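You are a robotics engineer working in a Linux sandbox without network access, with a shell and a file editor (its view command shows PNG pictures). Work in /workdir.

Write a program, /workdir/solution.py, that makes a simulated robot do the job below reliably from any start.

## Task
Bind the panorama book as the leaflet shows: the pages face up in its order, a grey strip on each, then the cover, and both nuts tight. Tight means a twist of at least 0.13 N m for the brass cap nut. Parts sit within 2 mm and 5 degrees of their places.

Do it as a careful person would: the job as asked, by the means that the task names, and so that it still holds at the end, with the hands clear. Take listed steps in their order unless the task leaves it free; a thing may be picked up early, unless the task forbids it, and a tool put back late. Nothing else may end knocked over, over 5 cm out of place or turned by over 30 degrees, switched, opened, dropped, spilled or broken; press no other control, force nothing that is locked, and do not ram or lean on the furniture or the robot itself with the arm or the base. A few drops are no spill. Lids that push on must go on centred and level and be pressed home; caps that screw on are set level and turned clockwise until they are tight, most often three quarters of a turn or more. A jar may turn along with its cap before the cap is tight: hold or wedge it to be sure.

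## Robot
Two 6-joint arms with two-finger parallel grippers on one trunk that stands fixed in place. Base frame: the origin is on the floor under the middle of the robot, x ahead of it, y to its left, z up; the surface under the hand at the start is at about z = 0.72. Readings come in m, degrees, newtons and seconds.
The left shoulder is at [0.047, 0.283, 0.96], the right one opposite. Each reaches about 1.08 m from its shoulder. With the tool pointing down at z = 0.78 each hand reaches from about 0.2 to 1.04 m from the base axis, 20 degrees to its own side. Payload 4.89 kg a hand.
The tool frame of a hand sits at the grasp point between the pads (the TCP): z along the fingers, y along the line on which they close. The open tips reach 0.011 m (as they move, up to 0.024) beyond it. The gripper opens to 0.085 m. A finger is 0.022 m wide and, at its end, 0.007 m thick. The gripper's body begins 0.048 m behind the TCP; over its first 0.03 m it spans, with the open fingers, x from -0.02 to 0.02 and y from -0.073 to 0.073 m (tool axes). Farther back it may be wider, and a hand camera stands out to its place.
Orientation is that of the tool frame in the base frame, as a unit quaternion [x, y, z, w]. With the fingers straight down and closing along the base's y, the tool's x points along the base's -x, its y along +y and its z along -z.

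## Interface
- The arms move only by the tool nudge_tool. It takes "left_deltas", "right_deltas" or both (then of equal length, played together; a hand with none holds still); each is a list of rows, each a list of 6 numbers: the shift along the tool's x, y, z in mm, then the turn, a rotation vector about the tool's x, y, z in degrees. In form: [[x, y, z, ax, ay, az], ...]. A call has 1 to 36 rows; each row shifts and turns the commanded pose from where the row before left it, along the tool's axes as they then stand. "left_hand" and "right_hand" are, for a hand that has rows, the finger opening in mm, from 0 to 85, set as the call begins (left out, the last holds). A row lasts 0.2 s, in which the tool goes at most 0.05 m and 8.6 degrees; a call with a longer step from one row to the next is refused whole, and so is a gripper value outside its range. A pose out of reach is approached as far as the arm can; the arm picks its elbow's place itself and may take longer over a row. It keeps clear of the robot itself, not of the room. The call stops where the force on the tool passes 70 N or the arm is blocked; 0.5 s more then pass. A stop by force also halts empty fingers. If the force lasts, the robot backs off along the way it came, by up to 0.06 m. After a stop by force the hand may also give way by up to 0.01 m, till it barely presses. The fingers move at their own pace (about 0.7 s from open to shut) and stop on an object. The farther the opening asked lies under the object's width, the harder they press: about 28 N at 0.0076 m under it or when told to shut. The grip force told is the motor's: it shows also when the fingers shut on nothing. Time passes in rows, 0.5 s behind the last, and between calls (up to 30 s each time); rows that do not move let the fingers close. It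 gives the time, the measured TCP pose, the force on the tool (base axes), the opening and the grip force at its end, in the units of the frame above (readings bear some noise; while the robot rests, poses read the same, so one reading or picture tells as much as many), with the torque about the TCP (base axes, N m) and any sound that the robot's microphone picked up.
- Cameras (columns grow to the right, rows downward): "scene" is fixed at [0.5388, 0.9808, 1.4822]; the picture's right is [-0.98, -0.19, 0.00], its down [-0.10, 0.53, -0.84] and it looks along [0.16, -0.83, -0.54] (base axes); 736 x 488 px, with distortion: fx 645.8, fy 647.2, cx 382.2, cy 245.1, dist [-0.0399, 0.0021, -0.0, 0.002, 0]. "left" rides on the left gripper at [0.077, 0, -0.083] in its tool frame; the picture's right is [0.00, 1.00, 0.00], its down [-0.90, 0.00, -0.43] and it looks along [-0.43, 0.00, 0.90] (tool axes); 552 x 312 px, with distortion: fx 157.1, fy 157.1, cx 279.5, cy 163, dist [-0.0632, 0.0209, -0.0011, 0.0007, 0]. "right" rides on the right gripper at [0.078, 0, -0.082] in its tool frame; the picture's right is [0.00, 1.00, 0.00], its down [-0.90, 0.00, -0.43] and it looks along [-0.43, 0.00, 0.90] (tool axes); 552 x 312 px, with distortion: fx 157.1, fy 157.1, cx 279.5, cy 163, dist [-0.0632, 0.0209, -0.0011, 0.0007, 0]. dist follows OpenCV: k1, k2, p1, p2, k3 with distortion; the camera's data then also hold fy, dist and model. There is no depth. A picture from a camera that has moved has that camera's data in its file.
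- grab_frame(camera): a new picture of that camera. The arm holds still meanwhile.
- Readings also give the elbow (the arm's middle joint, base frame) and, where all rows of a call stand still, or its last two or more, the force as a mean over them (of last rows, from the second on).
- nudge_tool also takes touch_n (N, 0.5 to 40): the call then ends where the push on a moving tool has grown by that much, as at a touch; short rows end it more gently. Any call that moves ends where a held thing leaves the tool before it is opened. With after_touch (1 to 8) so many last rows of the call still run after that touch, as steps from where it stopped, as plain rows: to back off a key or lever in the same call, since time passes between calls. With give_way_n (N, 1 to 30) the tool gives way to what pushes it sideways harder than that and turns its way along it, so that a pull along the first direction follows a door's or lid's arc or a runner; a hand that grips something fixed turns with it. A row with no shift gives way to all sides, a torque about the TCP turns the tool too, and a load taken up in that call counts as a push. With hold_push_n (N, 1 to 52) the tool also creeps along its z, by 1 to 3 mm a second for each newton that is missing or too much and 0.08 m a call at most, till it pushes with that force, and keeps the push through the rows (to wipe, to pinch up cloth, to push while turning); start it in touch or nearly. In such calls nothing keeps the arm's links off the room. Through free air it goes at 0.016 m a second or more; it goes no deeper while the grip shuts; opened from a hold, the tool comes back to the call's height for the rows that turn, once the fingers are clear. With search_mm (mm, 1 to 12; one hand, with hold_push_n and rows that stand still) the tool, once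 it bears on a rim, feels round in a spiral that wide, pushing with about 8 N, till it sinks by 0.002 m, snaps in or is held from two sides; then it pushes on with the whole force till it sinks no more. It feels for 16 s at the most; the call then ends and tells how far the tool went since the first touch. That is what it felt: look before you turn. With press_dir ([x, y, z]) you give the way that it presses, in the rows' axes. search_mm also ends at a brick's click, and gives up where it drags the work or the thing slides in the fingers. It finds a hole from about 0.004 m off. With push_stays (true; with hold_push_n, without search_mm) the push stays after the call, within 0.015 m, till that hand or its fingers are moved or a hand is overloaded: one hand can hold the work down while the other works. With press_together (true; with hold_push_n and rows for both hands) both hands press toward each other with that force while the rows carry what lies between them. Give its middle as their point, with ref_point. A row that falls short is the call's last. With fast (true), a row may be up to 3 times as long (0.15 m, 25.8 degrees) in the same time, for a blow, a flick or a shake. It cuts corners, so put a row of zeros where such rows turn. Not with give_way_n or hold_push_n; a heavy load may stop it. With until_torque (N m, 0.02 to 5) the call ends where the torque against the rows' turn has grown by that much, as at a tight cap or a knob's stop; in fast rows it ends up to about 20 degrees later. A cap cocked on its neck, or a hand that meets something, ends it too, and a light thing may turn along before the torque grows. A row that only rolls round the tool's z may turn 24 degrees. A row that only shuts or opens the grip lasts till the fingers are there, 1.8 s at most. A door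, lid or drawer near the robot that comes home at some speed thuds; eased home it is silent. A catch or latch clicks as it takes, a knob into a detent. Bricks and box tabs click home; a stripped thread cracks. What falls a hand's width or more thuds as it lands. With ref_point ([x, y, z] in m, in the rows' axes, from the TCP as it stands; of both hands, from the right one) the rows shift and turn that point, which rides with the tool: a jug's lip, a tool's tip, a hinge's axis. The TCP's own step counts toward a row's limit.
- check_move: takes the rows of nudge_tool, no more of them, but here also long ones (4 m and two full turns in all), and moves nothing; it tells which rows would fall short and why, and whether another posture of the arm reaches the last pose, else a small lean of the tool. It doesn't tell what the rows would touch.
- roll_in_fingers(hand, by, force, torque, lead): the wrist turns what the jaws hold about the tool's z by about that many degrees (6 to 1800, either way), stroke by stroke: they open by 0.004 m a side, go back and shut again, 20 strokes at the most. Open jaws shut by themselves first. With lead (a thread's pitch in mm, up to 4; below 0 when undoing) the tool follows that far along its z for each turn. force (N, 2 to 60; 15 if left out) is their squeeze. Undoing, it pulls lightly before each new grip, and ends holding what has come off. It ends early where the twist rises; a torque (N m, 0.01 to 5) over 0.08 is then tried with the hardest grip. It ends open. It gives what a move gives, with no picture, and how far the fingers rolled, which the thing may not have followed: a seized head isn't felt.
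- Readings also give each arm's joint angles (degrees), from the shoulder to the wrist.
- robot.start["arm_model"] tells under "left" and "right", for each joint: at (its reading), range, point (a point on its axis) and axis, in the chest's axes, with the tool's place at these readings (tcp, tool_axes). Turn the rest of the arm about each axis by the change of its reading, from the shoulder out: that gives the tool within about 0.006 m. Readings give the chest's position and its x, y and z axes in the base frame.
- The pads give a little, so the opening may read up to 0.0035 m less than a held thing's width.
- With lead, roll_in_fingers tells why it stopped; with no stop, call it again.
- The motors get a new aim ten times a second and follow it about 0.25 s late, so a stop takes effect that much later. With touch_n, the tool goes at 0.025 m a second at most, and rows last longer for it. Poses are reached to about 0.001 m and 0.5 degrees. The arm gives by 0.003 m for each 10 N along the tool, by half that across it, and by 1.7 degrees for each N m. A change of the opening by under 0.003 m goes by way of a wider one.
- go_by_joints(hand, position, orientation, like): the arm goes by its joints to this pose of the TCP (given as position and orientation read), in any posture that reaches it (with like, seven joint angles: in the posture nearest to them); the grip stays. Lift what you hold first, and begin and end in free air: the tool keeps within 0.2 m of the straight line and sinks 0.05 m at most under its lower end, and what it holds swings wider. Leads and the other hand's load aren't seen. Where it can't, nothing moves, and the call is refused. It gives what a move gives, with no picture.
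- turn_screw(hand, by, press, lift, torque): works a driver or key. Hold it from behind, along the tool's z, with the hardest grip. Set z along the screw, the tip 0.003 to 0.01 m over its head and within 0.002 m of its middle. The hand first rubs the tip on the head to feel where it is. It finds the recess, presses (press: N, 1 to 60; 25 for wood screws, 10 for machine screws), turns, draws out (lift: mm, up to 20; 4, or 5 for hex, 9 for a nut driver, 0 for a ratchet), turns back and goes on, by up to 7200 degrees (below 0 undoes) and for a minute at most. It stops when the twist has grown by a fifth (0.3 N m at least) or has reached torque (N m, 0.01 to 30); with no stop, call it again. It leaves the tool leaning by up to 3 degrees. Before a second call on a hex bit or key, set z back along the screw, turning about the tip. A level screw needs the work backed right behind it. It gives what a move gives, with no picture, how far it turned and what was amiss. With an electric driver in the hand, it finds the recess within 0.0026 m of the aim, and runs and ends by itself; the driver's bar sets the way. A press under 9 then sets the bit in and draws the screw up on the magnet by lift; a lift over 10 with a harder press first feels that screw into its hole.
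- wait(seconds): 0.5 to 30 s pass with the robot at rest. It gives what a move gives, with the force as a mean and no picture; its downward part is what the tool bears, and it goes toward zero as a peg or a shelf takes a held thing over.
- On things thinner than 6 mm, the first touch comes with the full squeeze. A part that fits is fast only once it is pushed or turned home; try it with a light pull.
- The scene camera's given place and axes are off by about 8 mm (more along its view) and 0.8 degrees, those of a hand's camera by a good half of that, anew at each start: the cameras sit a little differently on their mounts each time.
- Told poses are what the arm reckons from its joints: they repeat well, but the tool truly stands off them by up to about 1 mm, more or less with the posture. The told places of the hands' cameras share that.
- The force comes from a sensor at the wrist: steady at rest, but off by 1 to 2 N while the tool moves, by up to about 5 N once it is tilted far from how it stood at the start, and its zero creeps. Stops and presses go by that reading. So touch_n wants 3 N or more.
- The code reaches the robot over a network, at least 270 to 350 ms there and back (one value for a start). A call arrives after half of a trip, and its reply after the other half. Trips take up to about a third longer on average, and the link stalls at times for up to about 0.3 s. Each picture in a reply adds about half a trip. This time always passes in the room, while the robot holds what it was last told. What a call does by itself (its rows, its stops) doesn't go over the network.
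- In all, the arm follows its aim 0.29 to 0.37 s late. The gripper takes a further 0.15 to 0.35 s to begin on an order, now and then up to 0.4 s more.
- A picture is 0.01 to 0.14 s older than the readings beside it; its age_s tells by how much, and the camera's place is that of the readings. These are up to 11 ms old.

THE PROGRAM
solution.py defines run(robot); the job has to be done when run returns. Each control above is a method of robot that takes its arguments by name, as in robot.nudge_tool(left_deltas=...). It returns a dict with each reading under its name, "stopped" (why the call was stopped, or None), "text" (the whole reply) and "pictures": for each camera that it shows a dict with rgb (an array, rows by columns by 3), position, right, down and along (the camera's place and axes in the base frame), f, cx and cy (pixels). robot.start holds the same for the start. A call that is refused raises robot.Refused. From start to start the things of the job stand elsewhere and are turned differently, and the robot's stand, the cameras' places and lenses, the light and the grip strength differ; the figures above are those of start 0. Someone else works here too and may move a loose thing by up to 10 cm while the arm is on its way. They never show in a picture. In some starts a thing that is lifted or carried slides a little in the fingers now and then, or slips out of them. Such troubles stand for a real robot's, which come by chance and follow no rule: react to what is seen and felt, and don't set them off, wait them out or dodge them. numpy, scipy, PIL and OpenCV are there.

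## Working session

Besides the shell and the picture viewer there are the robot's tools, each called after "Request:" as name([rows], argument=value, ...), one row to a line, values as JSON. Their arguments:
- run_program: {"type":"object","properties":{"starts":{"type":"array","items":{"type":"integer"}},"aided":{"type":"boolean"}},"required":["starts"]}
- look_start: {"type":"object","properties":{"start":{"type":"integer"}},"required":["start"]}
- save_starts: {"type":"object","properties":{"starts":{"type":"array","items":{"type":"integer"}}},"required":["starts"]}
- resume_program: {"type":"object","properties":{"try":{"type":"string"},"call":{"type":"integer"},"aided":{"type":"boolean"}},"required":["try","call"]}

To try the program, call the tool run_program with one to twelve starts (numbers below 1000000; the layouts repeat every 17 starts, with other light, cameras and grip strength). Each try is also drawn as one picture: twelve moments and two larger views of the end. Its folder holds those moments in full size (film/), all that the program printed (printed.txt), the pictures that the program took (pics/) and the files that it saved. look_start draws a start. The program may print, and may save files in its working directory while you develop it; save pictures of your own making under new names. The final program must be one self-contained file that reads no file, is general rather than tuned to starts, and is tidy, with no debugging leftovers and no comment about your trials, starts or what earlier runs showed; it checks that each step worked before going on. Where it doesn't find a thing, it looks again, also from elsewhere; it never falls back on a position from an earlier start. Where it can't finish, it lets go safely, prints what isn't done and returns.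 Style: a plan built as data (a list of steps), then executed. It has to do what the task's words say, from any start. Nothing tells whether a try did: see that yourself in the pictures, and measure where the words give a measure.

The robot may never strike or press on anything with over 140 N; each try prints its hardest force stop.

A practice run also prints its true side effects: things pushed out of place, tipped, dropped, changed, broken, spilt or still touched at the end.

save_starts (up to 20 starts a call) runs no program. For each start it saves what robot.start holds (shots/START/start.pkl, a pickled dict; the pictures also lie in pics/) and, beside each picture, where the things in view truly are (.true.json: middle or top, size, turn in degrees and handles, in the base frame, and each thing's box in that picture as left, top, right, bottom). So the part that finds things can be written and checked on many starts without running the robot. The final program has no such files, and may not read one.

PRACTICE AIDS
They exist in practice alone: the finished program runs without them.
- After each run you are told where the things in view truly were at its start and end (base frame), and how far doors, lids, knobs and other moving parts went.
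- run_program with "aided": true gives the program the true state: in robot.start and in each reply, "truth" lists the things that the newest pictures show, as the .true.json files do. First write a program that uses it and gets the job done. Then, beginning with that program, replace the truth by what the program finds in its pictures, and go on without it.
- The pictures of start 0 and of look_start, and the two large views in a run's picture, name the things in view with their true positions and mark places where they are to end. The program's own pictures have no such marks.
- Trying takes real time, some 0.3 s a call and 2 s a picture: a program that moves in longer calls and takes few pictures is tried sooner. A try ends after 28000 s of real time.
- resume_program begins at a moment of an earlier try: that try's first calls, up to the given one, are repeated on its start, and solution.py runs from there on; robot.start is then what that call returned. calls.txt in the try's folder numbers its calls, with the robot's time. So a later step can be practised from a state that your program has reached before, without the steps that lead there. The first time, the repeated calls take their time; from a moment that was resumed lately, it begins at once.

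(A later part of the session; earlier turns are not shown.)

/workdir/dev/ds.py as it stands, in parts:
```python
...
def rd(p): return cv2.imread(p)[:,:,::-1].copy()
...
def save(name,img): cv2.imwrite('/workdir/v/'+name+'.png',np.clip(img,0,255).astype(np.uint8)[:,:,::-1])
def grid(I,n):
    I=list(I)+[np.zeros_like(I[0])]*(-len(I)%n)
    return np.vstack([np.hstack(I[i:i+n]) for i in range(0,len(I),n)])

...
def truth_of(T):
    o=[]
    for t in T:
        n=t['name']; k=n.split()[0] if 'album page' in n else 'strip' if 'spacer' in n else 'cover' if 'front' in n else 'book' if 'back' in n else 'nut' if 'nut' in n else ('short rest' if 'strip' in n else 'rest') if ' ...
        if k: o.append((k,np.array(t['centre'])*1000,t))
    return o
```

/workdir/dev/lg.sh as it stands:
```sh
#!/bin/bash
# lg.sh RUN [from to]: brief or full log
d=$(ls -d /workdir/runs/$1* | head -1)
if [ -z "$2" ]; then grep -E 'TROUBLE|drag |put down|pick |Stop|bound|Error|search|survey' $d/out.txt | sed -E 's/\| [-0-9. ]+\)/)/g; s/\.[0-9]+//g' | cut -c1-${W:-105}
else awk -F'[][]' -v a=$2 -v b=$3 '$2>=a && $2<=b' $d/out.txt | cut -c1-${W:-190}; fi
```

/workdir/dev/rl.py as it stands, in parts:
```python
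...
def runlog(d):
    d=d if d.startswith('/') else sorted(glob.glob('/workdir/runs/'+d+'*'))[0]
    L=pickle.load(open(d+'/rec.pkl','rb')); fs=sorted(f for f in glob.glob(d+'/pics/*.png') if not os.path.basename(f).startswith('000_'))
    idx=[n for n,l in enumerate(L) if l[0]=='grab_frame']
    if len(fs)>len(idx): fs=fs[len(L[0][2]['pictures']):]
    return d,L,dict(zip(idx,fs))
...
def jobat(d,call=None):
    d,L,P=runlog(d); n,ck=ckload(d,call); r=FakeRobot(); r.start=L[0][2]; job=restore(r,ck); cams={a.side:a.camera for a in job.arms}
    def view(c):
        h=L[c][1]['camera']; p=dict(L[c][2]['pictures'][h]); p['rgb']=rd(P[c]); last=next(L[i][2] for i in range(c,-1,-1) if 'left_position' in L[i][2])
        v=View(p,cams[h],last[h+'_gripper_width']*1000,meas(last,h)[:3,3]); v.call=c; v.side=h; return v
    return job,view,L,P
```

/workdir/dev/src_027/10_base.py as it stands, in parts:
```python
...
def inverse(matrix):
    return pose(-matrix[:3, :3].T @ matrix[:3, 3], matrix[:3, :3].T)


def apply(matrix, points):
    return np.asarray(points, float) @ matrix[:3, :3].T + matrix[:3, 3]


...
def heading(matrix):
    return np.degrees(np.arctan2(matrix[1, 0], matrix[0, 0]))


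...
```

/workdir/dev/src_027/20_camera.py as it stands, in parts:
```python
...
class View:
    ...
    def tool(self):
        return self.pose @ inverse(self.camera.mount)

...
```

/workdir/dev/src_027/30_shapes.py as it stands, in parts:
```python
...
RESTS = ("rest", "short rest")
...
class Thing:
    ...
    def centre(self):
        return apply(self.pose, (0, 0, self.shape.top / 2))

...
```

View /workdir/v/a.png

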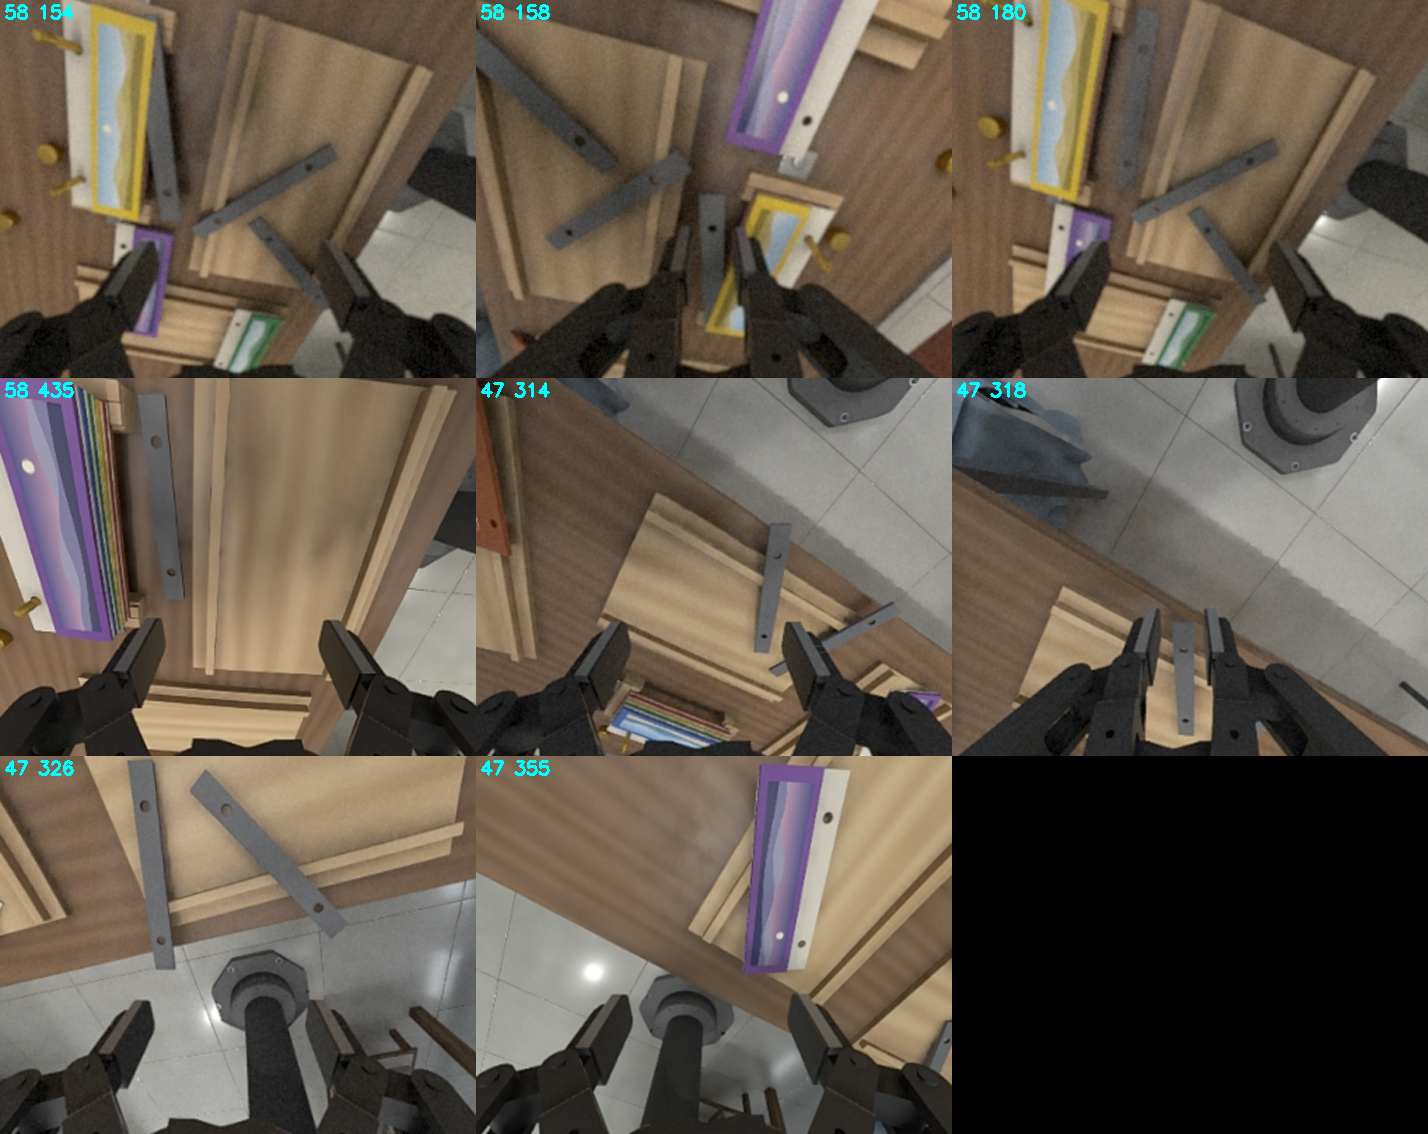

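```bash
cd /workdir/dev; python3 - <<'E'
from rl import *
I=[]
for d,cs in (('027_start57',(424,426,429)),('027_start39',(218,221,454))):
    d,L,P=runlog(d)
    for c in cs:
        c=max(i for i in P if i<=c); im=cv2.resize(rd(P[c])[30:250,170:400],None,fx=2.2,fy=2.2,interpolation=cv2.INTER_CUBIC)
        im=(255*(im/255.)**0.75).astype(np.uint8); cv2.putText(im,d[-2:]+' '+str(c),(4,18),0,0.6,(0,255,255),2); I.append(im)
save('a',grid(I,3))
E
./lg.sh 027_start57 427 445 | grep -v -E 'wedged\?|home' | cut -c1-170; python3 rl.py truth 027_start57 426 530 | sed -E "s/\('(cover|purpl|blue|red|yello|green)[^)]*\),? ?//g"; ./lg.sh 027_start39 219 232 | grep -v -E 'wedged\?|home' | cut -c1-170; python3 rl.py truth 027_start39 218 454 | sed -E "s/\('(cover|purpl|blue|red|yello|green)[^)]*\),? ?//g"; python3 - <<'E'
from rl import *
for d,c in (('027_start57',430),('027_start39',440),('027_start58',440)):
    job,view,L,P=jobat(d,c)
    print([(t.kind,t.centre.round().tolist(),round(heading(t.pose))) for t in job.scene.things if t.kind in RESTS])
E
```

```text
[427] inspect r strip [782. -55. 728.] -> [([782.1, -54.9, 727.7], 59, 0.57)]
[427]   moves [('str', -54, 'r', 'g', 11.4), ('str', -54, 'l', 'g', 12.5)]
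[427] pick strip right (780.6 -54.9 726.8 | 46.1 46.4 81.6) 0.57 cost 6.0 w 4/11 True (-0.0 25.5 1.8 | -90.0 -0.0 0.0)
[429]   last look (-0.2 0.1 0.0 | -0.0 0.0 -0.0) 0.92 0.30
[437]   touch (0.7 0.5 -3.4 | -0.2 -0.0 -0.1) growth -0.1
[438]   press (0.7 0.6 -3.4 | -0.1 -0.1 -0.1) [ 2.7 -0.1  3.6]
[438] TROUBLE the fingers came down on something
[439]   moves [('str', -54, 'r', 'd', 14.0), ('str', -54, 'r', 'g', 14.8), ('str', -54, 'l', 'g', 14.9)]
[443] inspect r strip [782. -55. 728.] -> [([782.0, -54.9, 727.4], 57, 0.59)]
[443]   moves [('str', -54, 'r', 'g', 13.7), ('str', -54, 'l', 'g', 14.8)]
[443] pick strip right (780.5 -54.9 726.5 | 44.7 44.7 82.3) 0.59 cost 6.5 w 4/11 True (20.0 25.8 1.8 | -90.0 -0.0 0.0)
[445]   last look (-0.2 -1.0 -0.0 | 0.0 -0.0 -0.0) 0.85 0.29
[445] TROUBLE the strip part has moved
425 [('strip', 860, -49, 756, 90, 0), ('strip', 860, -50, 750, 90, 0), ('strip', 860, -50, 761, 90, 0), ('strip', 781, -56, 728, 91, 59), ('strip', 859, -50, 745, -90, 0), ('nut', 933, 53, 726, -52, 0), ('nut', 902, -3, 726, 28, 0), ('book', 839, -50, 757, -90, 0)]
530 [('strip', 860, -49, 756, 90, 0), ('strip', 860, -50, 750, 90, 0), ('strip', 860, -50, 761, 90, 0), ('strip', 782, -56, 727, 91, 48), ('strip', 859, -50, 745, -90, 0), ('nut', 933, 53, 726, -52, 0), ('nut', 902, -3, 726, 28, 0), ('book', 839, -50, 757, -90, 0)]
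[219] inspect r strip [ 665. -222.  726.] -> [([662.7, -221.2, 721.8], 0, 0.91)]
[219]   moves [('str', -158, 'r', 'g', 9.3), ('str', -221, 'r', 'd', 9.8), ('str', -221, 'l', 'd', 11.3), ('str', -68, 'r', 'd', 12.0)]
[219] pick strip right (797.5 -158.2 733.7 | -35.4 -35.2 85.0) 0.80 cost 4.6 w 4/18 True (-0.0 -28.8 1.8 | 90.0 -0.0 -0.0)
[221]   last look (-0.6 -0.4 -0.0 | 0.0 0.0 -0.1) 1.00 0.79
[229]   touch (-1.2 -1.2 3.1 | -0.0 -0.3 -0.1) growth -0.1
[230]   press (-1.3 -1.2 4.9 | -0.0 -0.3 -0.1) [-0.3  0.5  0.9]
[231]   grip 11.2 26.0 (-1.3 -1.5 4.5 | 0.1 -0.2 -0.1) [1.5 0.3 2.1]
[232] TROUBLE the fingers missed the strip part
217 [('strip', 1007, -69, 722, 80, 0), ('strip', 663, -222, 722, 89, 0), ('strip', 910, -200, 750, 90, 0), ('strip', 910, -200, 745, 90, 0), ('strip', 797, -159, 735, 90, 44), ('nut', 866, -72, 726, -148, 0), ('nut', 939, -270, 726, 51, 0), ('book', 890, -200, 757, -90, 0)]
453 [('strip', 993, -75, 722, 81, 0), ('strip', 910, -199, 756, 90, 0), ('strip', 910, -200, 750, 90, 0), ('strip', 910, -200, 745, 90, 0), ('strip', 797, -160, 736, 90, 90), ('nut', 866, -72, 726, -148, 0), ('nut', 939, -270, 726, 51, 0), ('book', 890, -200, 757, -90, 0)]
[('short rest', [704.0, -52.0, 728.0], 1), ('rest', [733.0, -282.0, 728.0], 89), ('rest', [737.0, 200.0, 728.0], 95)]
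[('short rest', [747.0, -199.0, 728.0], 0), ('rest', [805.0, -435.0, 728.0], 90), ('rest', [806.0, 35.0, 728.0], 90), ('rest', [904.0, 532.0, 728.0], 0)]
[('rest', [689.0, 7.0, 728.0], 2), ('short rest', [770.0, -245.0, 728.0], 91), ('rest', [758.0, 239.0, 728.0], 90)]
```

View /workdir/v/a.png

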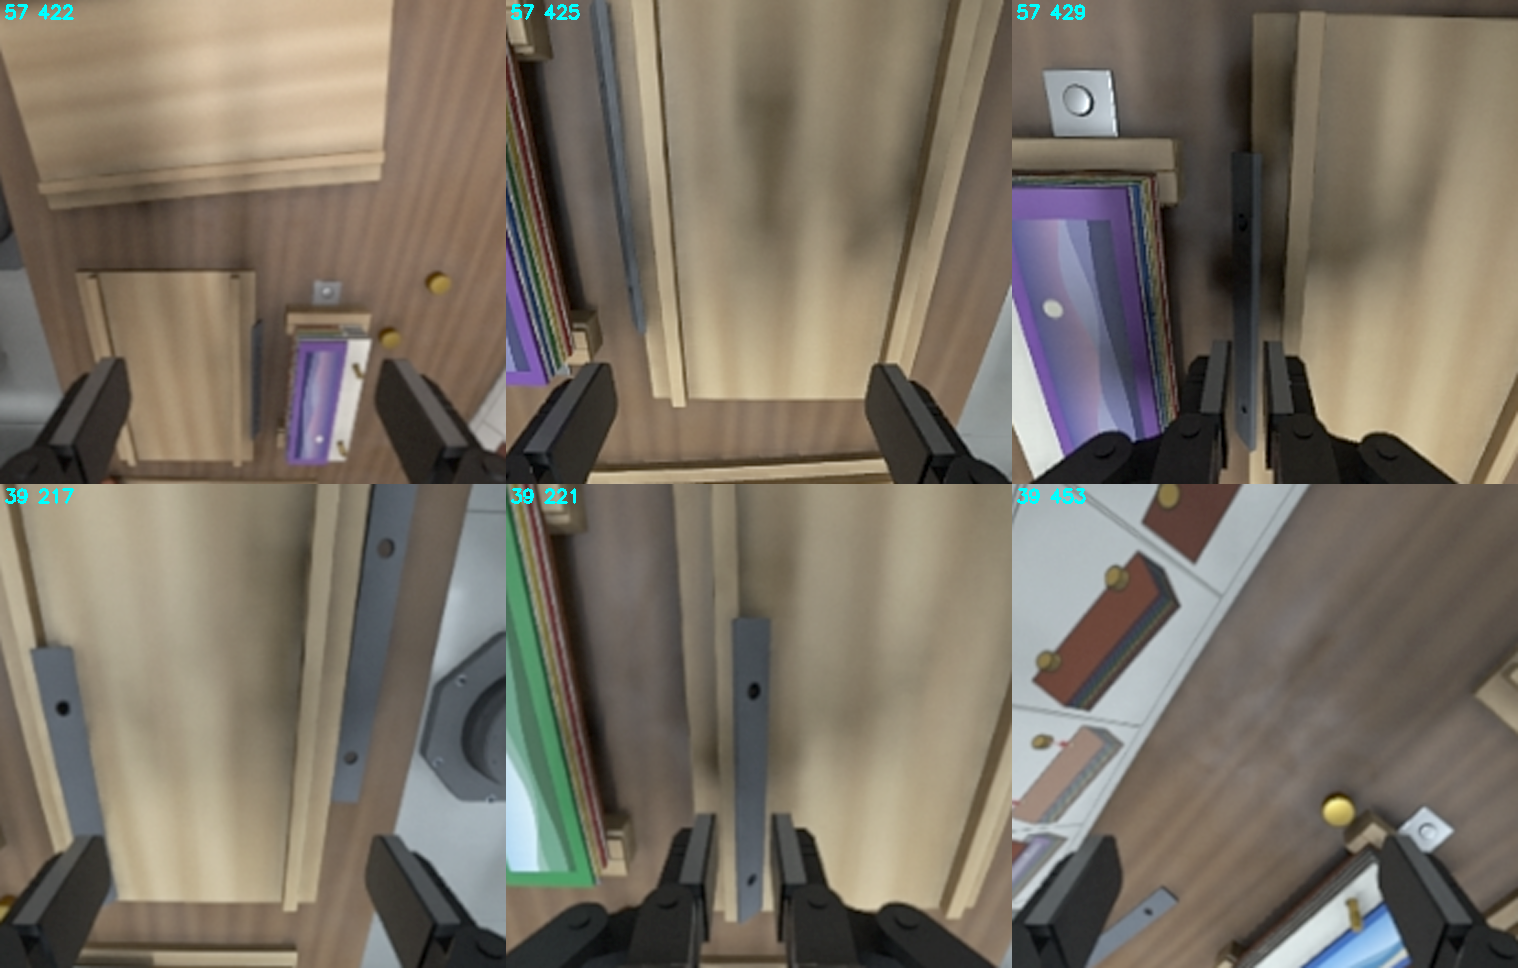

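```bash
cd /workdir/dev; ./lg.sh 027_start58 431 482 | grep -v -E 'wedged\?|home' | cut -c1-170;  python3 rl.py truth 027_start58 434 440 | sed -E "s/\('(cover|nut|blue|red|yello|green)[^)]*\),? ?//g"; for s in "57 311 335" "39 248 292"; do set -- $s; ./lg.sh 027_start$1 $2 $3 | grep -E 'pick|touch|press|grip|TROUB|last' | cut -c1-150; done;  python3 rl.py truth 027_start57 310 322 | sed -E "s/\('(cover|nut|blue|red|yello|green|purpl|book)[^)]*\),? ?//g"; python3 rl.py truth 027_start39 247 259 | sed -E "s/\('(cover|nut|blue|red|yello|green|purpl|book)[^)]*\),? ?//g"
```

```text
[431] inspect r strip [ 884. -450.  729.] -> []
[431]   moves [('str', -10, 'r', 'g', 11.4), ('str', -10, 'l', 'g', 11.5)]
[435] inspect r strip [787. -10. 722.] -> [([786.5, -10.1, 721.8], 0, 0.82)]
[435]   moves [('str', -10, 'r', 'g', 10.4), ('str', -10, 'l', 'g', 11.5)]
[435] pick strip right (786.5 -10.1 720.0 | 0.0 0.0 95.7) 0.82 cost 11.6 w 16/19 True (45.0 2.1 25.7 | -5.0 -0.0 0.0)
[437]   last look (0.1 -0.3 0.0 | 0.0 0.0 -0.0) 1.00 0.81
[441]   touch (1.0 -0.6 -6.7 | -0.1 -0.1 -0.0) growth 0.1
[442]   press (1.1 -1.0 -5.9 | 0.0 -0.2 -0.0) [ 1.7 -1.   2.8]
[442] TROUBLE the fingers came down on something
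[443]   moves [('str', -10, 'r', 'd', 14.0), ('str', -10, 'r', 'g', 14.3), ('str', -10, 'l', 'g', 14.4)]
[447] inspect r strip [787. -10. 722.] -> [([786.7, -10.1, 721.8], 0, 0.82)]
[447]   moves [('str', -10, 'r', 'g', 16.4), ('str', -10, 'l', 'g', 17.5)]
[447] pick strip right (786.7 -10.1 720.0 | 0.0 0.0 95.6) 0.82 cost 11.6 w 16/19 True (45.0 2.1 25.7 | -5.0 -0.0 0.0)
[449]   last look (0.2 0.1 0.0 | 0.0 0.0 -0.1) 1.00 0.83
[453]   touch (0.7 -0.7 -6.7 | 0.1 0.2 -0.2) growth 0.1
[454]   press (0.8 -0.8 -6.7 | 0.1 0.2 -0.2) [ 0.1 -1.7  4.3]
[454] TROUBLE the fingers came down on something
[455]   moves [('str', -10, 'r', 'd', 14.0), ('str', -10, 'r', 'g', 23.4), ('str', -10, 'l', 'g', 23.5)]
[459] inspect r strip [787. -10. 722.] -> [([786.8, -10.0, 721.8], 0, 0.83)]
[459]   moves [('str', -9, 'r', 'g', 22.4), ('str', -9, 'l', 'g', 23.5)]
[459] pick strip right (786.8 -10.0 720.0 | 0.0 0.0 95.7) 0.83 cost 11.6 w 16/19 True (45.0 2.1 25.7 | -5.0 -0.0 0.0)
[461]   last look (-0.0 -0.0 0.0 | 0.0 0.0 -0.1) 1.00 0.83
[465]   touch (0.8 -0.3 -2.8 | 0.0 -0.3 -0.3) growth 0.1
[466]   press (0.8 -0.3 -2.7 | 0.1 -0.2 -0.4) [ 0.4 -1.2  4.4]
[466] TROUBLE the fingers came down on something
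[467]   moves [('str', -9, 'r', 'd', 14.0), ('str', -9, 'r', 'g', 29.4), ('str', -9, 'l', 'g', 29.5)]
[471] inspect r strip [787. -10. 722.] -> [([786.6, -10.1, 721.8], 0, 0.83)]
[471]   moves [('str', -10, 'r', 'g', 15.6), ('str', -10, 'l', 'g', 16.7)]
[471] pick strip right (786.6 -10.1 720.0 | 0.0 0.0 95.6) 0.83 cost 10.8 w 16/18 True (58.5 0.0 26.7 | 0.0 8.0 -0.0)
[473]   last look (-0.0 -0.3 0.0 | 0.0 0.0 -0.1) 1.00 0.81
[479]   touch (0.2 -1.0 -3.9 | 0.6 -0.0 0.2) growth 0.1
[480]   press (0.0 -0.6 -3.6 | 0.7 -0.2 0.3) [ 1.  -0.2  3.4]
[480] TROUBLE the fingers came down on something
[481]   moves [('str', -10, 'r', 'd', 14.0), ('str', -10, 'r', 'g', 22.6), ('str', -10, 'l', 'g', 22.7)]
433 [('strip', 860, -1, 745, -91, 0), ('strip', 860, 1, 750, 90, 0), ('strip', 787, -11, 722, -84, 0), ('strip', 859, 0, 756, -90, 0), ('purpl', 840, 0, 766, -90, 0), ('strip', 860, -1, 761, -90, 0), ('book', 840, 0, 757, -90, 0)]
440 [('strip', 860, -1, 745, -91, 0), ('strip', 860, 1, 750, 90, 0), ('strip', 787, -11, 722, -84, 0), ('strip', 859, 0, 756, -90, 0), ('purpl', 840, 0, 766, -90, 0), ('strip', 860, -1, 761, -90, 0), ('book', 840, 0, 757, -90, 0)]
[311] pick strip right (608.6 -99.0 720.0 | 0.0 0.0 90.7) 0.87 cost 0.9 w 16/22 True (-10.0 0.0 24.3 | 0.0 -0.0 0.0)
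[313]   last look (-0.5 -0.2 0.0 | 0.0 0.0 -0.0) 1.00 0.86
[315]   touch (0.6 1.0 -1.8 | 0.0 -0.2 0.2) growth 0.3
[316]   press (0.5 0.9 -1.7 | 0.2 -0.2 0.2) [-0.7 -1.1  5.2]
[317]   grip 10.8 0.1 (0.6 0.8 -3.5 | -0.2 -0.1 0.2) [0.3 0.2 4.2]
[318] TROUBLE the fingers missed the strip part
[323] pick strip right (608.8 -99.0 720.0 | 0.0 0.0 90.5) 0.88 cost 0.9 w 16/22 True (10.0 0.0 24.3 | 0.0 -0.0 0.0)
[325]   last look (-0.1 0.2 0.0 | 0.0 0.0 0.0) 1.00 0.87
[327]   touch (0.3 0.5 -1.8 | 0.1 -0.1 0.1) growth 0.3
[328]   press (0.3 0.5 -1.7 | 0.2 0.0 0.1) [0.  0.2 5.1]
[329]   grip 10.4 0.4 (0.3 0.4 -3.5 | -0.2 0.1 0.1) [-0.1 -0.1  3. ]
[330] TROUBLE the fingers missed the strip part
[335] pick strip right (609.4 -99.1 720.0 | 0.0 0.0 90.2) 0.88 cost 3.1 w 16/19 True (-25.0 0.0 24.3 | -0.0 -0.0 0.0)
[248] pick strip right (650.1 -215.0 720.0 | 0.0 0.0 89.7) 0.93 cost 0.8 w 16/22 True (-0.0 -0.0 24.3 | 0.0 -0.0 0.0)
[250]   last look (0.0 -0.0 0.0 | 0.0 0.0 -0.0) 1.00 0.90
[252]   touch (-0.5 -0.3 -2.1 | 0.0 0.0 0.3) growth 0.3
[253]   press (-0.5 -0.4 -2.0 | 0.1 -0.1 0.3) [-1.6  0.   5.5]
[254]   grip 6.8 0.9 (-0.6 -0.6 -3.4 | -0.0 -0.2 0.3) [-0.2  0.5  4. ]
[255] TROUBLE the fingers missed the strip part
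[260] pick strip right (651.5 -214.9 720.0 | 0.0 0.0 89.6) 0.92 cost 1.2 w 16/22 True (-20.0 0.0 24.3 | 0.0 -0.0 0.0)
[262]   last look (-0.5 -0.2 0.0 | 0.0 0.0 -0.1) 1.00 0.91
[264]   touch (-0.7 0.2 -5.7 | -0.0 -0.2 0.2) growth 0.3
[265]   press (-0.7 0.2 -5.7 | 0.1 -0.2 0.2) [-0.8  0.1  3.4]
[265] TROUBLE the fingers came down on something
[290] pick strip right (651.5 -214.8 720.0 | 0.0 0.0 89.6) 0.93 cost 2.0 w 16/22 True (-33.4 -0.0 25.6 | -0.0 -8.0 0.0)
[292]   last look (-0.2 -0.3 0.0 | 0.0 0.0 -0.1) 1.00 0.88
309 [('strip', 860, -49, 756, 90, 0), ('strip', 860, -50, 750, 90, 0), ('strip', 608, -100, 722, 91, 0), ('strip', 781, -56, 728, 91, 59), ('strip', 859, -50, 745, -90, 0), ]
321 [('strip', 860, -49, 756, 90, 0), ('strip', 860, -50, 750, 90, 0), ('strip', 608, -100, 722, 91, 0), ('strip', 781, -56, 728, 91, 59), ('strip', 859, -50, 745, -90, 0), ]
246 [('strip', 1007, -69, 722, 80, 0), ('strip', 651, -216, 722, 90, 0), ('strip', 910, -200, 750, 90, 0), ('strip', 910, -200, 745, 90, 0), ('strip', 797, -160, 736, 90, 90), ]
258 [('strip', 1007, -69, 722, 80, 0), ('strip', 652, -216, 722, 90, 0), ('strip', 910, -200, 750, 90, 0), ('strip', 910, -200, 745, 90, 0), ('strip', 797, -160, 736, 90, 90), ]
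```

```bash
cd /workdir/dev; python3 rl.py calls 027_start57 312 317 | cut -c1-200; python3 rl.py calls 027_start39 249 254 | cut -c1-200; python3 - <<'E'
from rl import *
I=[]
for d,cs in (('027_start57',(313,)),('027_start39',(250,)),('027_start58',(440,))):
    job,view,L,P=jobat(d,cs[0])
    for c in cs:
        c=max(i for i in P if i<=c); im=cv2.resize(rd(P[c])[100:260,220:340],None,fx=4,fy=4,interpolation=cv2.INTER_CUBIC)
        im=(255*(im/255.)**0.6).astype(np.uint8); cv2.putText(im,d[-2:]+' '+str(c),(4,18),0,0.6,(0,255,255),2); I.append(im)
        v=view(c)
        for k,x,t in truth_of(L[c][2]['truth']):
            if k=='strip' and np.linalg.norm(x-v.tool[:3,3])<100: print(d,'true strip in tool',apply(inverse(v.tool),x).round(1), x.round(1))
save('a',grid(I,3))
E
```

```text
312 nudge r 5 [62.3 47.8 29.8  0.   0.1  0.3] {'right_hand': 22.0} t704.0 [ 608.2 -109.6  768.4] w22.0 g0 [0.5, 0.0, 1.1] 
313 look right
314 nudge r 2 [ 0.5 -0.2  6.6  0.   0.1 -0. ] {} t706.2 [ 607.7 -110.4  761.1] w22.0 g0 [0.2, -0.1, 0.2] 
315 nudge r 14 [ 0.   0.  22.3  0.   0.   0. ] {'touch_n': 3.5} t708.9 [ 607.9 -110.1  746.1] w22.0 g0 [0.7, -0.9, 1.0] stopped in row 9 (right hand): the force on the tool changed
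316 nudge r 3 [0. 0. 0. 0. 0. 0.] {'hold_push_n': 4} t710.6 [ 608. -110.  746.] w22.0 g0 [-0.7, -1.1, 5.2] 
317 nudge r 3 [0. 0. 0. 0. 0. 0.] {'hold_push_n': 4, 'right_hand': 10.5} t713.5 [ 608.1 -110.1  747.8] w10.8 g0 [0.3, 0.2, 4.2] 
249 nudge r 6 [ 55.8 -61.8  30.1  -0.   -0.    0.7] {'right_hand': 22.0} t562.6 [ 650.1 -215.2  768.2] w21.9 g0 [0.0, 0.3, 1.0] 
250 look right
251 nudge r 2 [-0.2 -0.3  6.6  0.  -0.  -0.1] {} t564.6 [ 650.4 -214.4  761.5] w21.9 g0 [-0.4, 0.1, 1.3] 
252 nudge r 14 [ 0.   0.  22.3  0.   0.   0. ] {'touch_n': 3.5} t567.3 [ 650.4 -214.4  746.4] w21.6 g0 [0.1, -0.3, 1.4] stopped in row 9 (right hand): the force on the tool changed
253 nudge r 3 [0. 0. 0. 0. 0. 0.] {'hold_push_n': 4} t569.0 [ 650.5 -214.4  746.3] w21.6 g0 [-1.6, 0.0, 5.5] 
254 nudge r 3 [0. 0. 0. 0. 0. 0.] {'hold_push_n': 4, 'right_hand': 10.5} t571.2 [ 650.7 -214.3  747.7] w6.8 g1 [-0.2, 0.5, 4.0] 
027_start57 true strip in tool [-8.7  0.3 46. ] [ 608. -100.  722.]
027_start39 true strip in tool [ 0.3 -1.8 46.1] [ 651. -216.  722.]
027_start58 true strip in tool [ 42.9 -75.5  24.9] [860.  -1. 745.]
027_start58 true strip in tool [ 40.9 -76.1  19.9] [860.   1. 750.]
027_start58 true strip in tool [45.6 -0.2 41.6] [787. -11. 722.]
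027_start58 true strip in tool [ 41.8 -75.5  13.8] [859.   0. 756.]
027_start58 true strip in tool [ 42.9 -76.8   8.9] [860.  -1. 761.]
```

View /workdir/v/a.png

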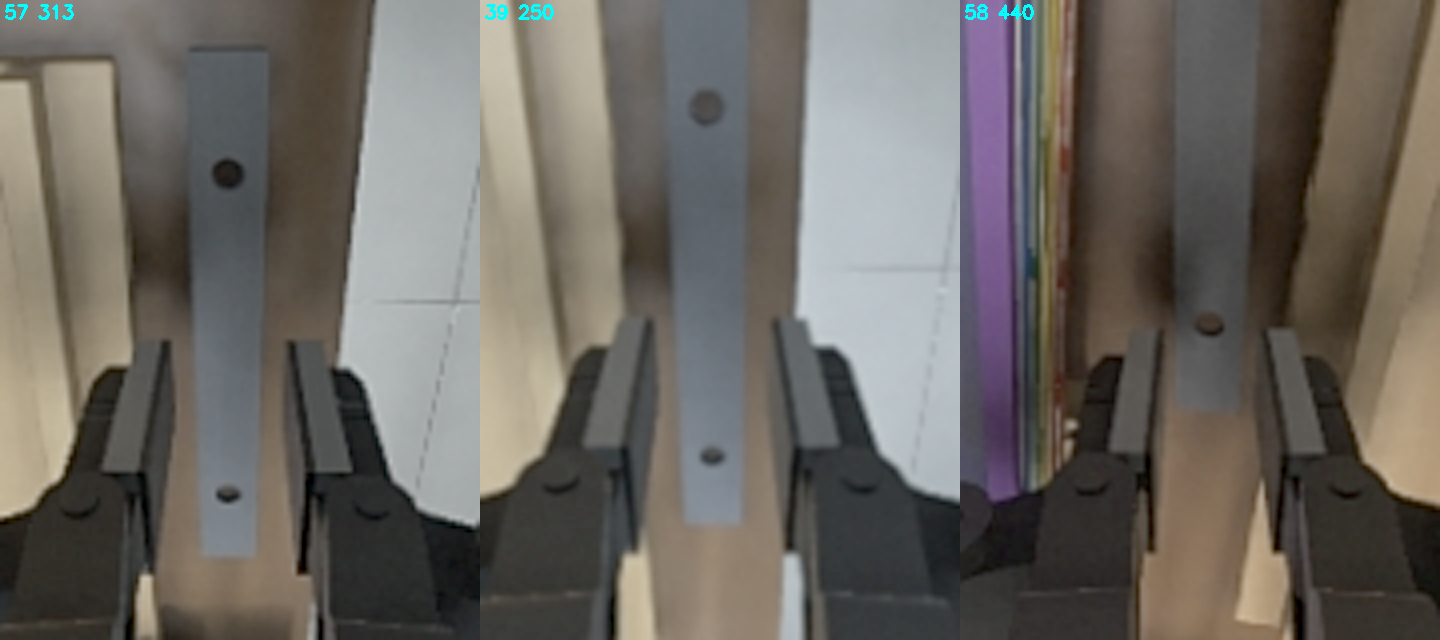

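```bash
cd /workdir/dev; grep -h -A14 -E '\] drag ' ../runs/027_*/out.txt | grep -E 'drag|touch|inspect' | grep -v -E 'no touch|growth' | cut -c1-170
```

```text
[237] drag strip right (661.0 -220.9 720.0 | 0.0 0.0 90.0) [-17.  10.   0.] (0.0 0.0 27.5 | 0.0 -0.0 0.0)
[242]   touch True (-0.1 -0.6 -0.1 | 0.2 0.0 -0.4)
[243]   dragged (-10.3 16.5 0.2 | 0.2 0.0 -0.4) [ 2.6 -1.1  6.6] None
[248] inspect r strip [ 644. -211.  722.] -> [([650.1, -215.0, 721.8], 0, 0.93)]
[362] drag strip right (1006.2 -68.6 720.0 | 0.0 0.0 80.5) [-57. -41.   0.] (10.0 8.4 29.9 | -20.7 -12.2 0.0)
[369]   touch True (0.1 0.3 1.1 | -0.0 0.0 0.0)
[370]   dragged (47.0 45.5 -23.5 | 0.4 -0.4 -0.2) [2.3 3.2 6.6] None
[375] inspect r strip [ 949. -109.  722.] -> []
[430] drag strip right (997.8 -75.6 720.0 | 0.0 0.0 80.8) [-49.   8.   0.] (-18.2 8.8 29.6 | -14.0 -7.7 0.0)
[437]   touch True (-0.7 -0.8 1.3 | 0.0 0.0 0.1)
[438]   dragged (0.4 47.1 -7.6 | 0.4 0.0 0.2) [2.8 0.8 6.2] None
[443] inspect r strip [948. -68. 722.] -> [([992.0, -74.8, 721.8], 0, 0.91)]
[543] drag strip right (992.1 -74.8 720.0 | 0.0 0.0 80.7) [-49.   8.   0.] (-3.3 10.7 29.6 | -13.9 -7.9 0.0)
[549]   touch True (-1.5 -0.3 1.8 | -0.0 0.1 -0.1)
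[550]   dragged (-1.4 47.3 -7.2 | 0.3 0.1 -0.2) [2.3 0.8 5.8] None
[555] inspect r strip [943. -67. 722.] -> []
[559] inspect r strip [994. -75. 722.] -> [([993.6, -75.0, 721.8], 0, 0.9)]
[559] drag strip right (993.6 -75.0 720.0 | 0.0 0.0 80.9) [-49.   8.   0.] (-18.2 5.8 29.6 | -14.0 -7.7 0.0)
[564]   touch True (-1.1 -1.4 1.5 | 0.0 -0.1 0.1)
[565]   dragged (0.0 46.9 -7.5 | 0.2 -0.1 0.0) [1.3 0.6 4.3] None
[570] inspect r strip [944. -67. 722.] -> [([978.5, -72.7, 721.8], 0, 0.92)]
[56] drag red left (939.7 87.0 720.0 | 0.0 0.0 77.8) [-20.   4.   0.] (0.5 3.3 30.8 | -7.9 1.2 0.0)
[61]   touch True (-0.1 -0.2 0.8 | -0.1 -0.1 0.1)
[62]   dragged (0.3 19.4 -1.4 | 0.2 -0.2 0.1) [ 1.7 -1.2  5.8] None
[67] inspect l red [920.  91. 723.] -> [([928.2, 89.2, 722.8], 0, 0.94)]
[72] inspect r red [929.  90. 723.] -> [([929.3, 90.3, 722.8], 0, 0.96)]
[72] drag red right (929.3 90.3 720.0 | 0.0 0.0 77.5) [-18.   9.   0.] (-34.4 4.9 31.6 | -12.0 -10.6 -0.0)
[77]   touch True (1.0 0.6 0.6 | -0.2 0.0 -0.1)
[78]   dragged (-4.5 18.1 -1.3 | 0.4 0.0 -0.1) [ 2.2 -2.   4.7] None
[83] inspect r red [912. 100. 723.] -> [([918.5, 96.8, 722.8], 0, 0.96)]
[88] inspect l red [918.  96. 723.] -> [([917.6, 95.8, 722.8], 0, 0.94)]
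[274] drag strip right (677.2 -173.3 720.0 | 0.0 0.0 174.3) [ -2. -20.   0.] (0.0 3.0 27.5 | 0.0 -0.0 0.0)
[279]   touch True (-0.6 0.4 0.1 | 0.1 -0.1 0.1)
[280]   dragged (-0.2 19.5 0.3 | 0.3 -0.1 0.2) [0.9 0.9 4.7] None
[285] inspect r strip [ 675. -193.  722.] -> [([678.0, -187.3, 721.8], 0, 0.83)]
[340] drag strip left (961.9 43.3 720.0 | 0.0 0.0 91.2) [-35.  -1.   0.] (2.7 6.0 29.6 | -14.6 6.5 -0.0)
[345]   touch True (0.6 -0.1 1.2 | 0.2 -0.2 0.3)
[346]   dragged (0.8 33.1 -4.1 | 0.4 0.0 -0.1) [ 4.1 -0.2  6. ] None
[351] inspect l strip [927.  43. 722.] -> [([953.0, 42.7, 721.8], 0, 0.88)]
[196] drag strip left (951.7 54.7 720.0 | 0.0 0.0 62.4) [-34.   8.   0.] (-0.6 1.6 29.6 | -15.9 -1.5 0.0)
[201]   touch True (0.4 1.3 1.5 | -0.1 -0.1 0.0)
[202]   dragged (7.8 32.4 -6.9 | 0.6 0.2 -0.2) [1.8 0.8 7.3] None
[207] inspect l strip [918.  62. 722.] -> [([929.8, 60.9, 721.8], 0, 0.93)]
[211] inspect l red [851.  29. 768.] -> [([850.5, 29.0, 769.1], 90, 0.42)]
[300] drag strip right (621.4 -98.9 720.0 | 0.0 0.0 91.0) [-20.  -0.   0.] (0.0 3.0 27.5 | 0.0 -0.0 0.0)
[305]   touch True (0.6 0.7 -0.1 | -0.1 0.2 0.0)
[306]   dragged (0.7 19.5 0.2 | 0.2 0.1 0.0) [2.9 0.  6.5] None
[311] inspect r strip [601. -99. 722.] -> [([608.6, -99.0, 721.8], 0, 0.87)]
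```

```bash
cd /workdir/dev; wc -l e*.py; head -c 1500 e6.py; echo ------; head -c 1500 e7.py; echo -----; cat mk.py; cat rec.py
```

```text
   14 e1.py
   20 e2.py
   43 e3.py
   16 e4.py
    6 e5.py
   33 e6.py
   27 e6_base.py
    9 e7.py
    4 ed.py
   28 exp_base.py
  200 total

def rel(job):
    T=job.robot.grab_frame(camera="scene").get("truth") or []
    return [(t["name"][:5],[round(c*1000) for c in t["centre"]],t["yaw"],t["tilt"]) for t in T if t["name"].startswith(("green","back")) or ("spacer" in t["name"] and t["centre"][2]>0.7525)]
def run(robot):
    job=restore(robot,CK); R,Lf=job.arms
    job.scene.search_wedged(job.look_from(R,job.viewpoints(R,job.scene.stack[-1].centre,yaw_and_lean(R.aim)[0])))
    strip=job.scene.on_book()[0]; page=job.scene.stack[-1]
    G=[g for g in grasps(strip,job.relief(strip)) if g.tool[1,3]<-100 and R.reaches(g.tool,6) and g.tool[1,0]<0]
    g=min(G,key=lambda g:g.cost); print(g.cost,fmt(inverse(strip.pose)@g.tool@FINGERS_DOWN),g.opening,g.lands)
    job.travel(R,g.tool@pose((0,0,-25)),g.opening); job.home_in(R,g.tool@pose((0,0,-18)),0.5); job.close_on(R,g,g.tool); R.grip(0)
    print('grip',R.opening,R.reading['right_grip_force'])
    pt=apply(page.pose,(-35,-5,PAGE)); tool=tool_pose(pt,-90,np.radians(25)*np.array([-1.0,0]))@pose((0,0,-24-4))
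    print(fmt(tool),tool[:3,2],tool[:3,0],Lf.reaches(tool))
    Lf.move(shifted(tool,(0,150,90)),shifted(tool,UP*20),opening=0)
    print('feel',Lf.feel(shifted(tool,-UP*10),slow=14),fmt(Lf.measured()))
    Lf.follow([Lf.aim]*6,hold_push_n=35,push_stays=True,press_dir=(Lf.aim[:3,:3].T@-UP).tolist()); print('press',Lf.force,fmt(Lf.measured()))
    print(rel(job))
    checkpoint(job,PLAN[CK["index"]])
    d=strip.pose[:3,0]*np.sign(strip.pose[:3,0]@(g.tool-strip.pose)[:3,3------

def run(robot):
    job=restore(robot,CK); R,Lf=job.arms; page=job.scene.stack[-1]; book=job.books['left']
    for tag,pt,yaw in (('block',apply(book,(-76,0,10)),0),('page',apply(page.pose,(-10,-9,PAGE)),0)):
        tool=tool_pose(pt+UP*24,yaw if tag=='block' else 90)
        job.travel(Lf,shifted(tool,UP*40),0); job.home_in(Lf,shifted(tool,UP*10),1.0); Lf.feel(shifted(tool,-UP*5),slow=14); o=[]
        for f in (5,15,30,50,30,15,5):
            Lf.follow([Lf.aim]*10,hold_push_n=f); Lf.aim=Lf.measured(); o.append((round(Lf.force[2]),round(Lf.measured()[2,3]-tool[2,3],2)))
        print(tag,o); Lf.lift(30)
-----
"""mk.py [run call] [extra.py]: builds solution.py; with run+call it resumes from that checkpoint."""
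import sys,glob,pickle,base64,zlib
a=sys.argv[1:]; s=''.join(open(f).read() for f in sorted(glob.glob('/workdir/src/*.py')))
extra=[x for x in a if x.endswith('.py')]; a=[x for x in a if not x.endswith('.py')]
if a==['final']:
    s=''.join(l for l in s.splitlines(True) if not l.rstrip().endswith('# DEV'))
    while '\n\n\n\n' in s: s=s.replace('\n\n\n\n','\n\n\n')
else:
    if a:
        C=pickle.load(open(sorted(glob.glob('/workdir/runs/'+a[0]+'*'))[0]+'/ck.pkl','rb'))
        s+='\nimport base64,zlib,pickle\nCK=pickle.loads(zlib.decompress(base64.b64decode(%r)))\n'%base64.b64encode(zlib.compress(C[int(a[1])]))
        s+='def run(robot):\n    execute(restore(robot,CK),PLAN[CK["index"]:])\n'
    for x in extra: s+=open('/workdir/dev/'+x).read()
    s+=open('/workdir/dev/rec.py').read()
open('/workdir/solution.py','w').write(s); compile(s,'solution.py','exec')

# ---- DEV ----
import pickle as _pk, time as _tm, sys as _sys, traceback as _tb
np.set_printoptions(precision=2,suppress=True,linewidth=200,legacy='1.25')
class Rec:
    def __init__(s,r):
        s._r=r; s.start=r.start; s.Refused=r.Refused; s.log=[('start',{},s._strip(r.start),'')]; s.tag=''; s.truth={}; s._note(r.start)
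    def _note(s,r):
        for t in r.get('truth') or []: s.truth[(t['name'],tuple(t['centre']))]=t
    def _strip(s,r):
        r=dict(r); r['pictures']={c:{k:v for k,v in p.items() if k!='rgb'} for c,p in (r.get('pictures') or {}).items()}; return r
    def __getattr__(s,n):
        f=getattr(s._r,n)
        def g(**k):
            r=f(**k); s._note(r); s.log.append((n,k,s._strip(r),s.tag)); return r
        return g
_CK={}
def checkpoint(job,step):
    sc=job.scene; n=len(job.robot.log)-1; print('== step',*step.values())
    if sc is None: return
    T=lambda L:[(t.kind,t.pose,t.score,(),t.under) for t in L]
    _CK[n]=_pk.dumps(dict(step=step,index=next((i for i,p in enumerate(PLAN) if p is step),None),
        arms={a.side:({k:(vars(v) if k=='load' and v else v) for k,v in vars(a).items() if k not in('robot','camera','reading')},{k:v for k,v in vars(a.camera).items() if k!='rays'}) for a in job.arms},
        nuts={k:sc.stack.index(v) for k,v in job.nuts.items()}, job={k:v for k,v in vars(job).items() if k not in('robot','arms','scene','nuts')}, stack=T(sc.stack),
        things=T(sc.things),fixed={k:(t.kind,t.pose,t.score) for k,t in sc.fixed.items()},origin=sc.overview.origin,table=np.minimum(sc.table,255).astype(np.uint8)))
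def restore(robot,ck):
    job=Binder.__new__(Binder); job.robot=robot; job.failures=[]; job.surveys=1; vars(job).update({k:v for k,v in ck['job'].items() if k!='level'}); job.arms=[]
    for side,(av,cv) in ck['arms'].items():
        a=Arm.__new__(Arm); a.load=None; vars(a).update(av); a.robot=robot; a.reading=robot.start
        if a.load: a.load=Load(**a.load)
        a.camera=Camera(dict(position=(0,0,0),right=(1,0,0),down=(0,1,0),along=(0,0,1),f=cv['focal'][0],fy=cv['focal'][1],cx=cv['centre'][0],cy=cv['centre'][1],dist=cv['dist'],rgb=np.zeros(cv['shape'])),np.eye(4)); vars(a.camera).update(cv); job.arms.append(a)
    sc=job.scene=Scene.__new__(Scene); sc.stack=[Thing(*t) for t in ck['stack']]; sc.things=[Thing(*t) for t in ck['things']]; sc.fixed={k:Thing(*t) for k,t in ck['fixed'].items()}
    job.nuts={k:sc.stack[v] for k,v in ck.get('nuts',{}).items()}
    sc.overview=Chart.__new__(Chart); sc.overview.origin=ck['origin']; sc.table=ck['table'].astype(np.float32)
    return job
_run=run
def run(robot):
    rec=Rec(robot); out=_sys.stdout; f=open('out.txt','w'); t0=_tm.time(); c0=_tm.process_time()
    class W:
        def write(s,t): f.write(t if t=='\n' or t==' ' or not s.nl else '[%d] '%(len(rec.log)-1)+t); s.nl=t.endswith('\n')
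        def flush(s): pass
        nl=True
    _sys.stdout=W()
    try: _run(rec)
    except SystemExit: pass
    except Exception: f.write(_tb.format_exc())
    finally:
        _sys.stdout=out; f.close(); _pk.dump(rec.log,open('rec.pkl','wb')); _pk.dump(_CK,open('ck.pkl','wb'))
        print(open('out.txt').read()[-150:],'real %.0f cpu %.0f'%(_tm.time()-t0,_tm.process_time()-c0))
```

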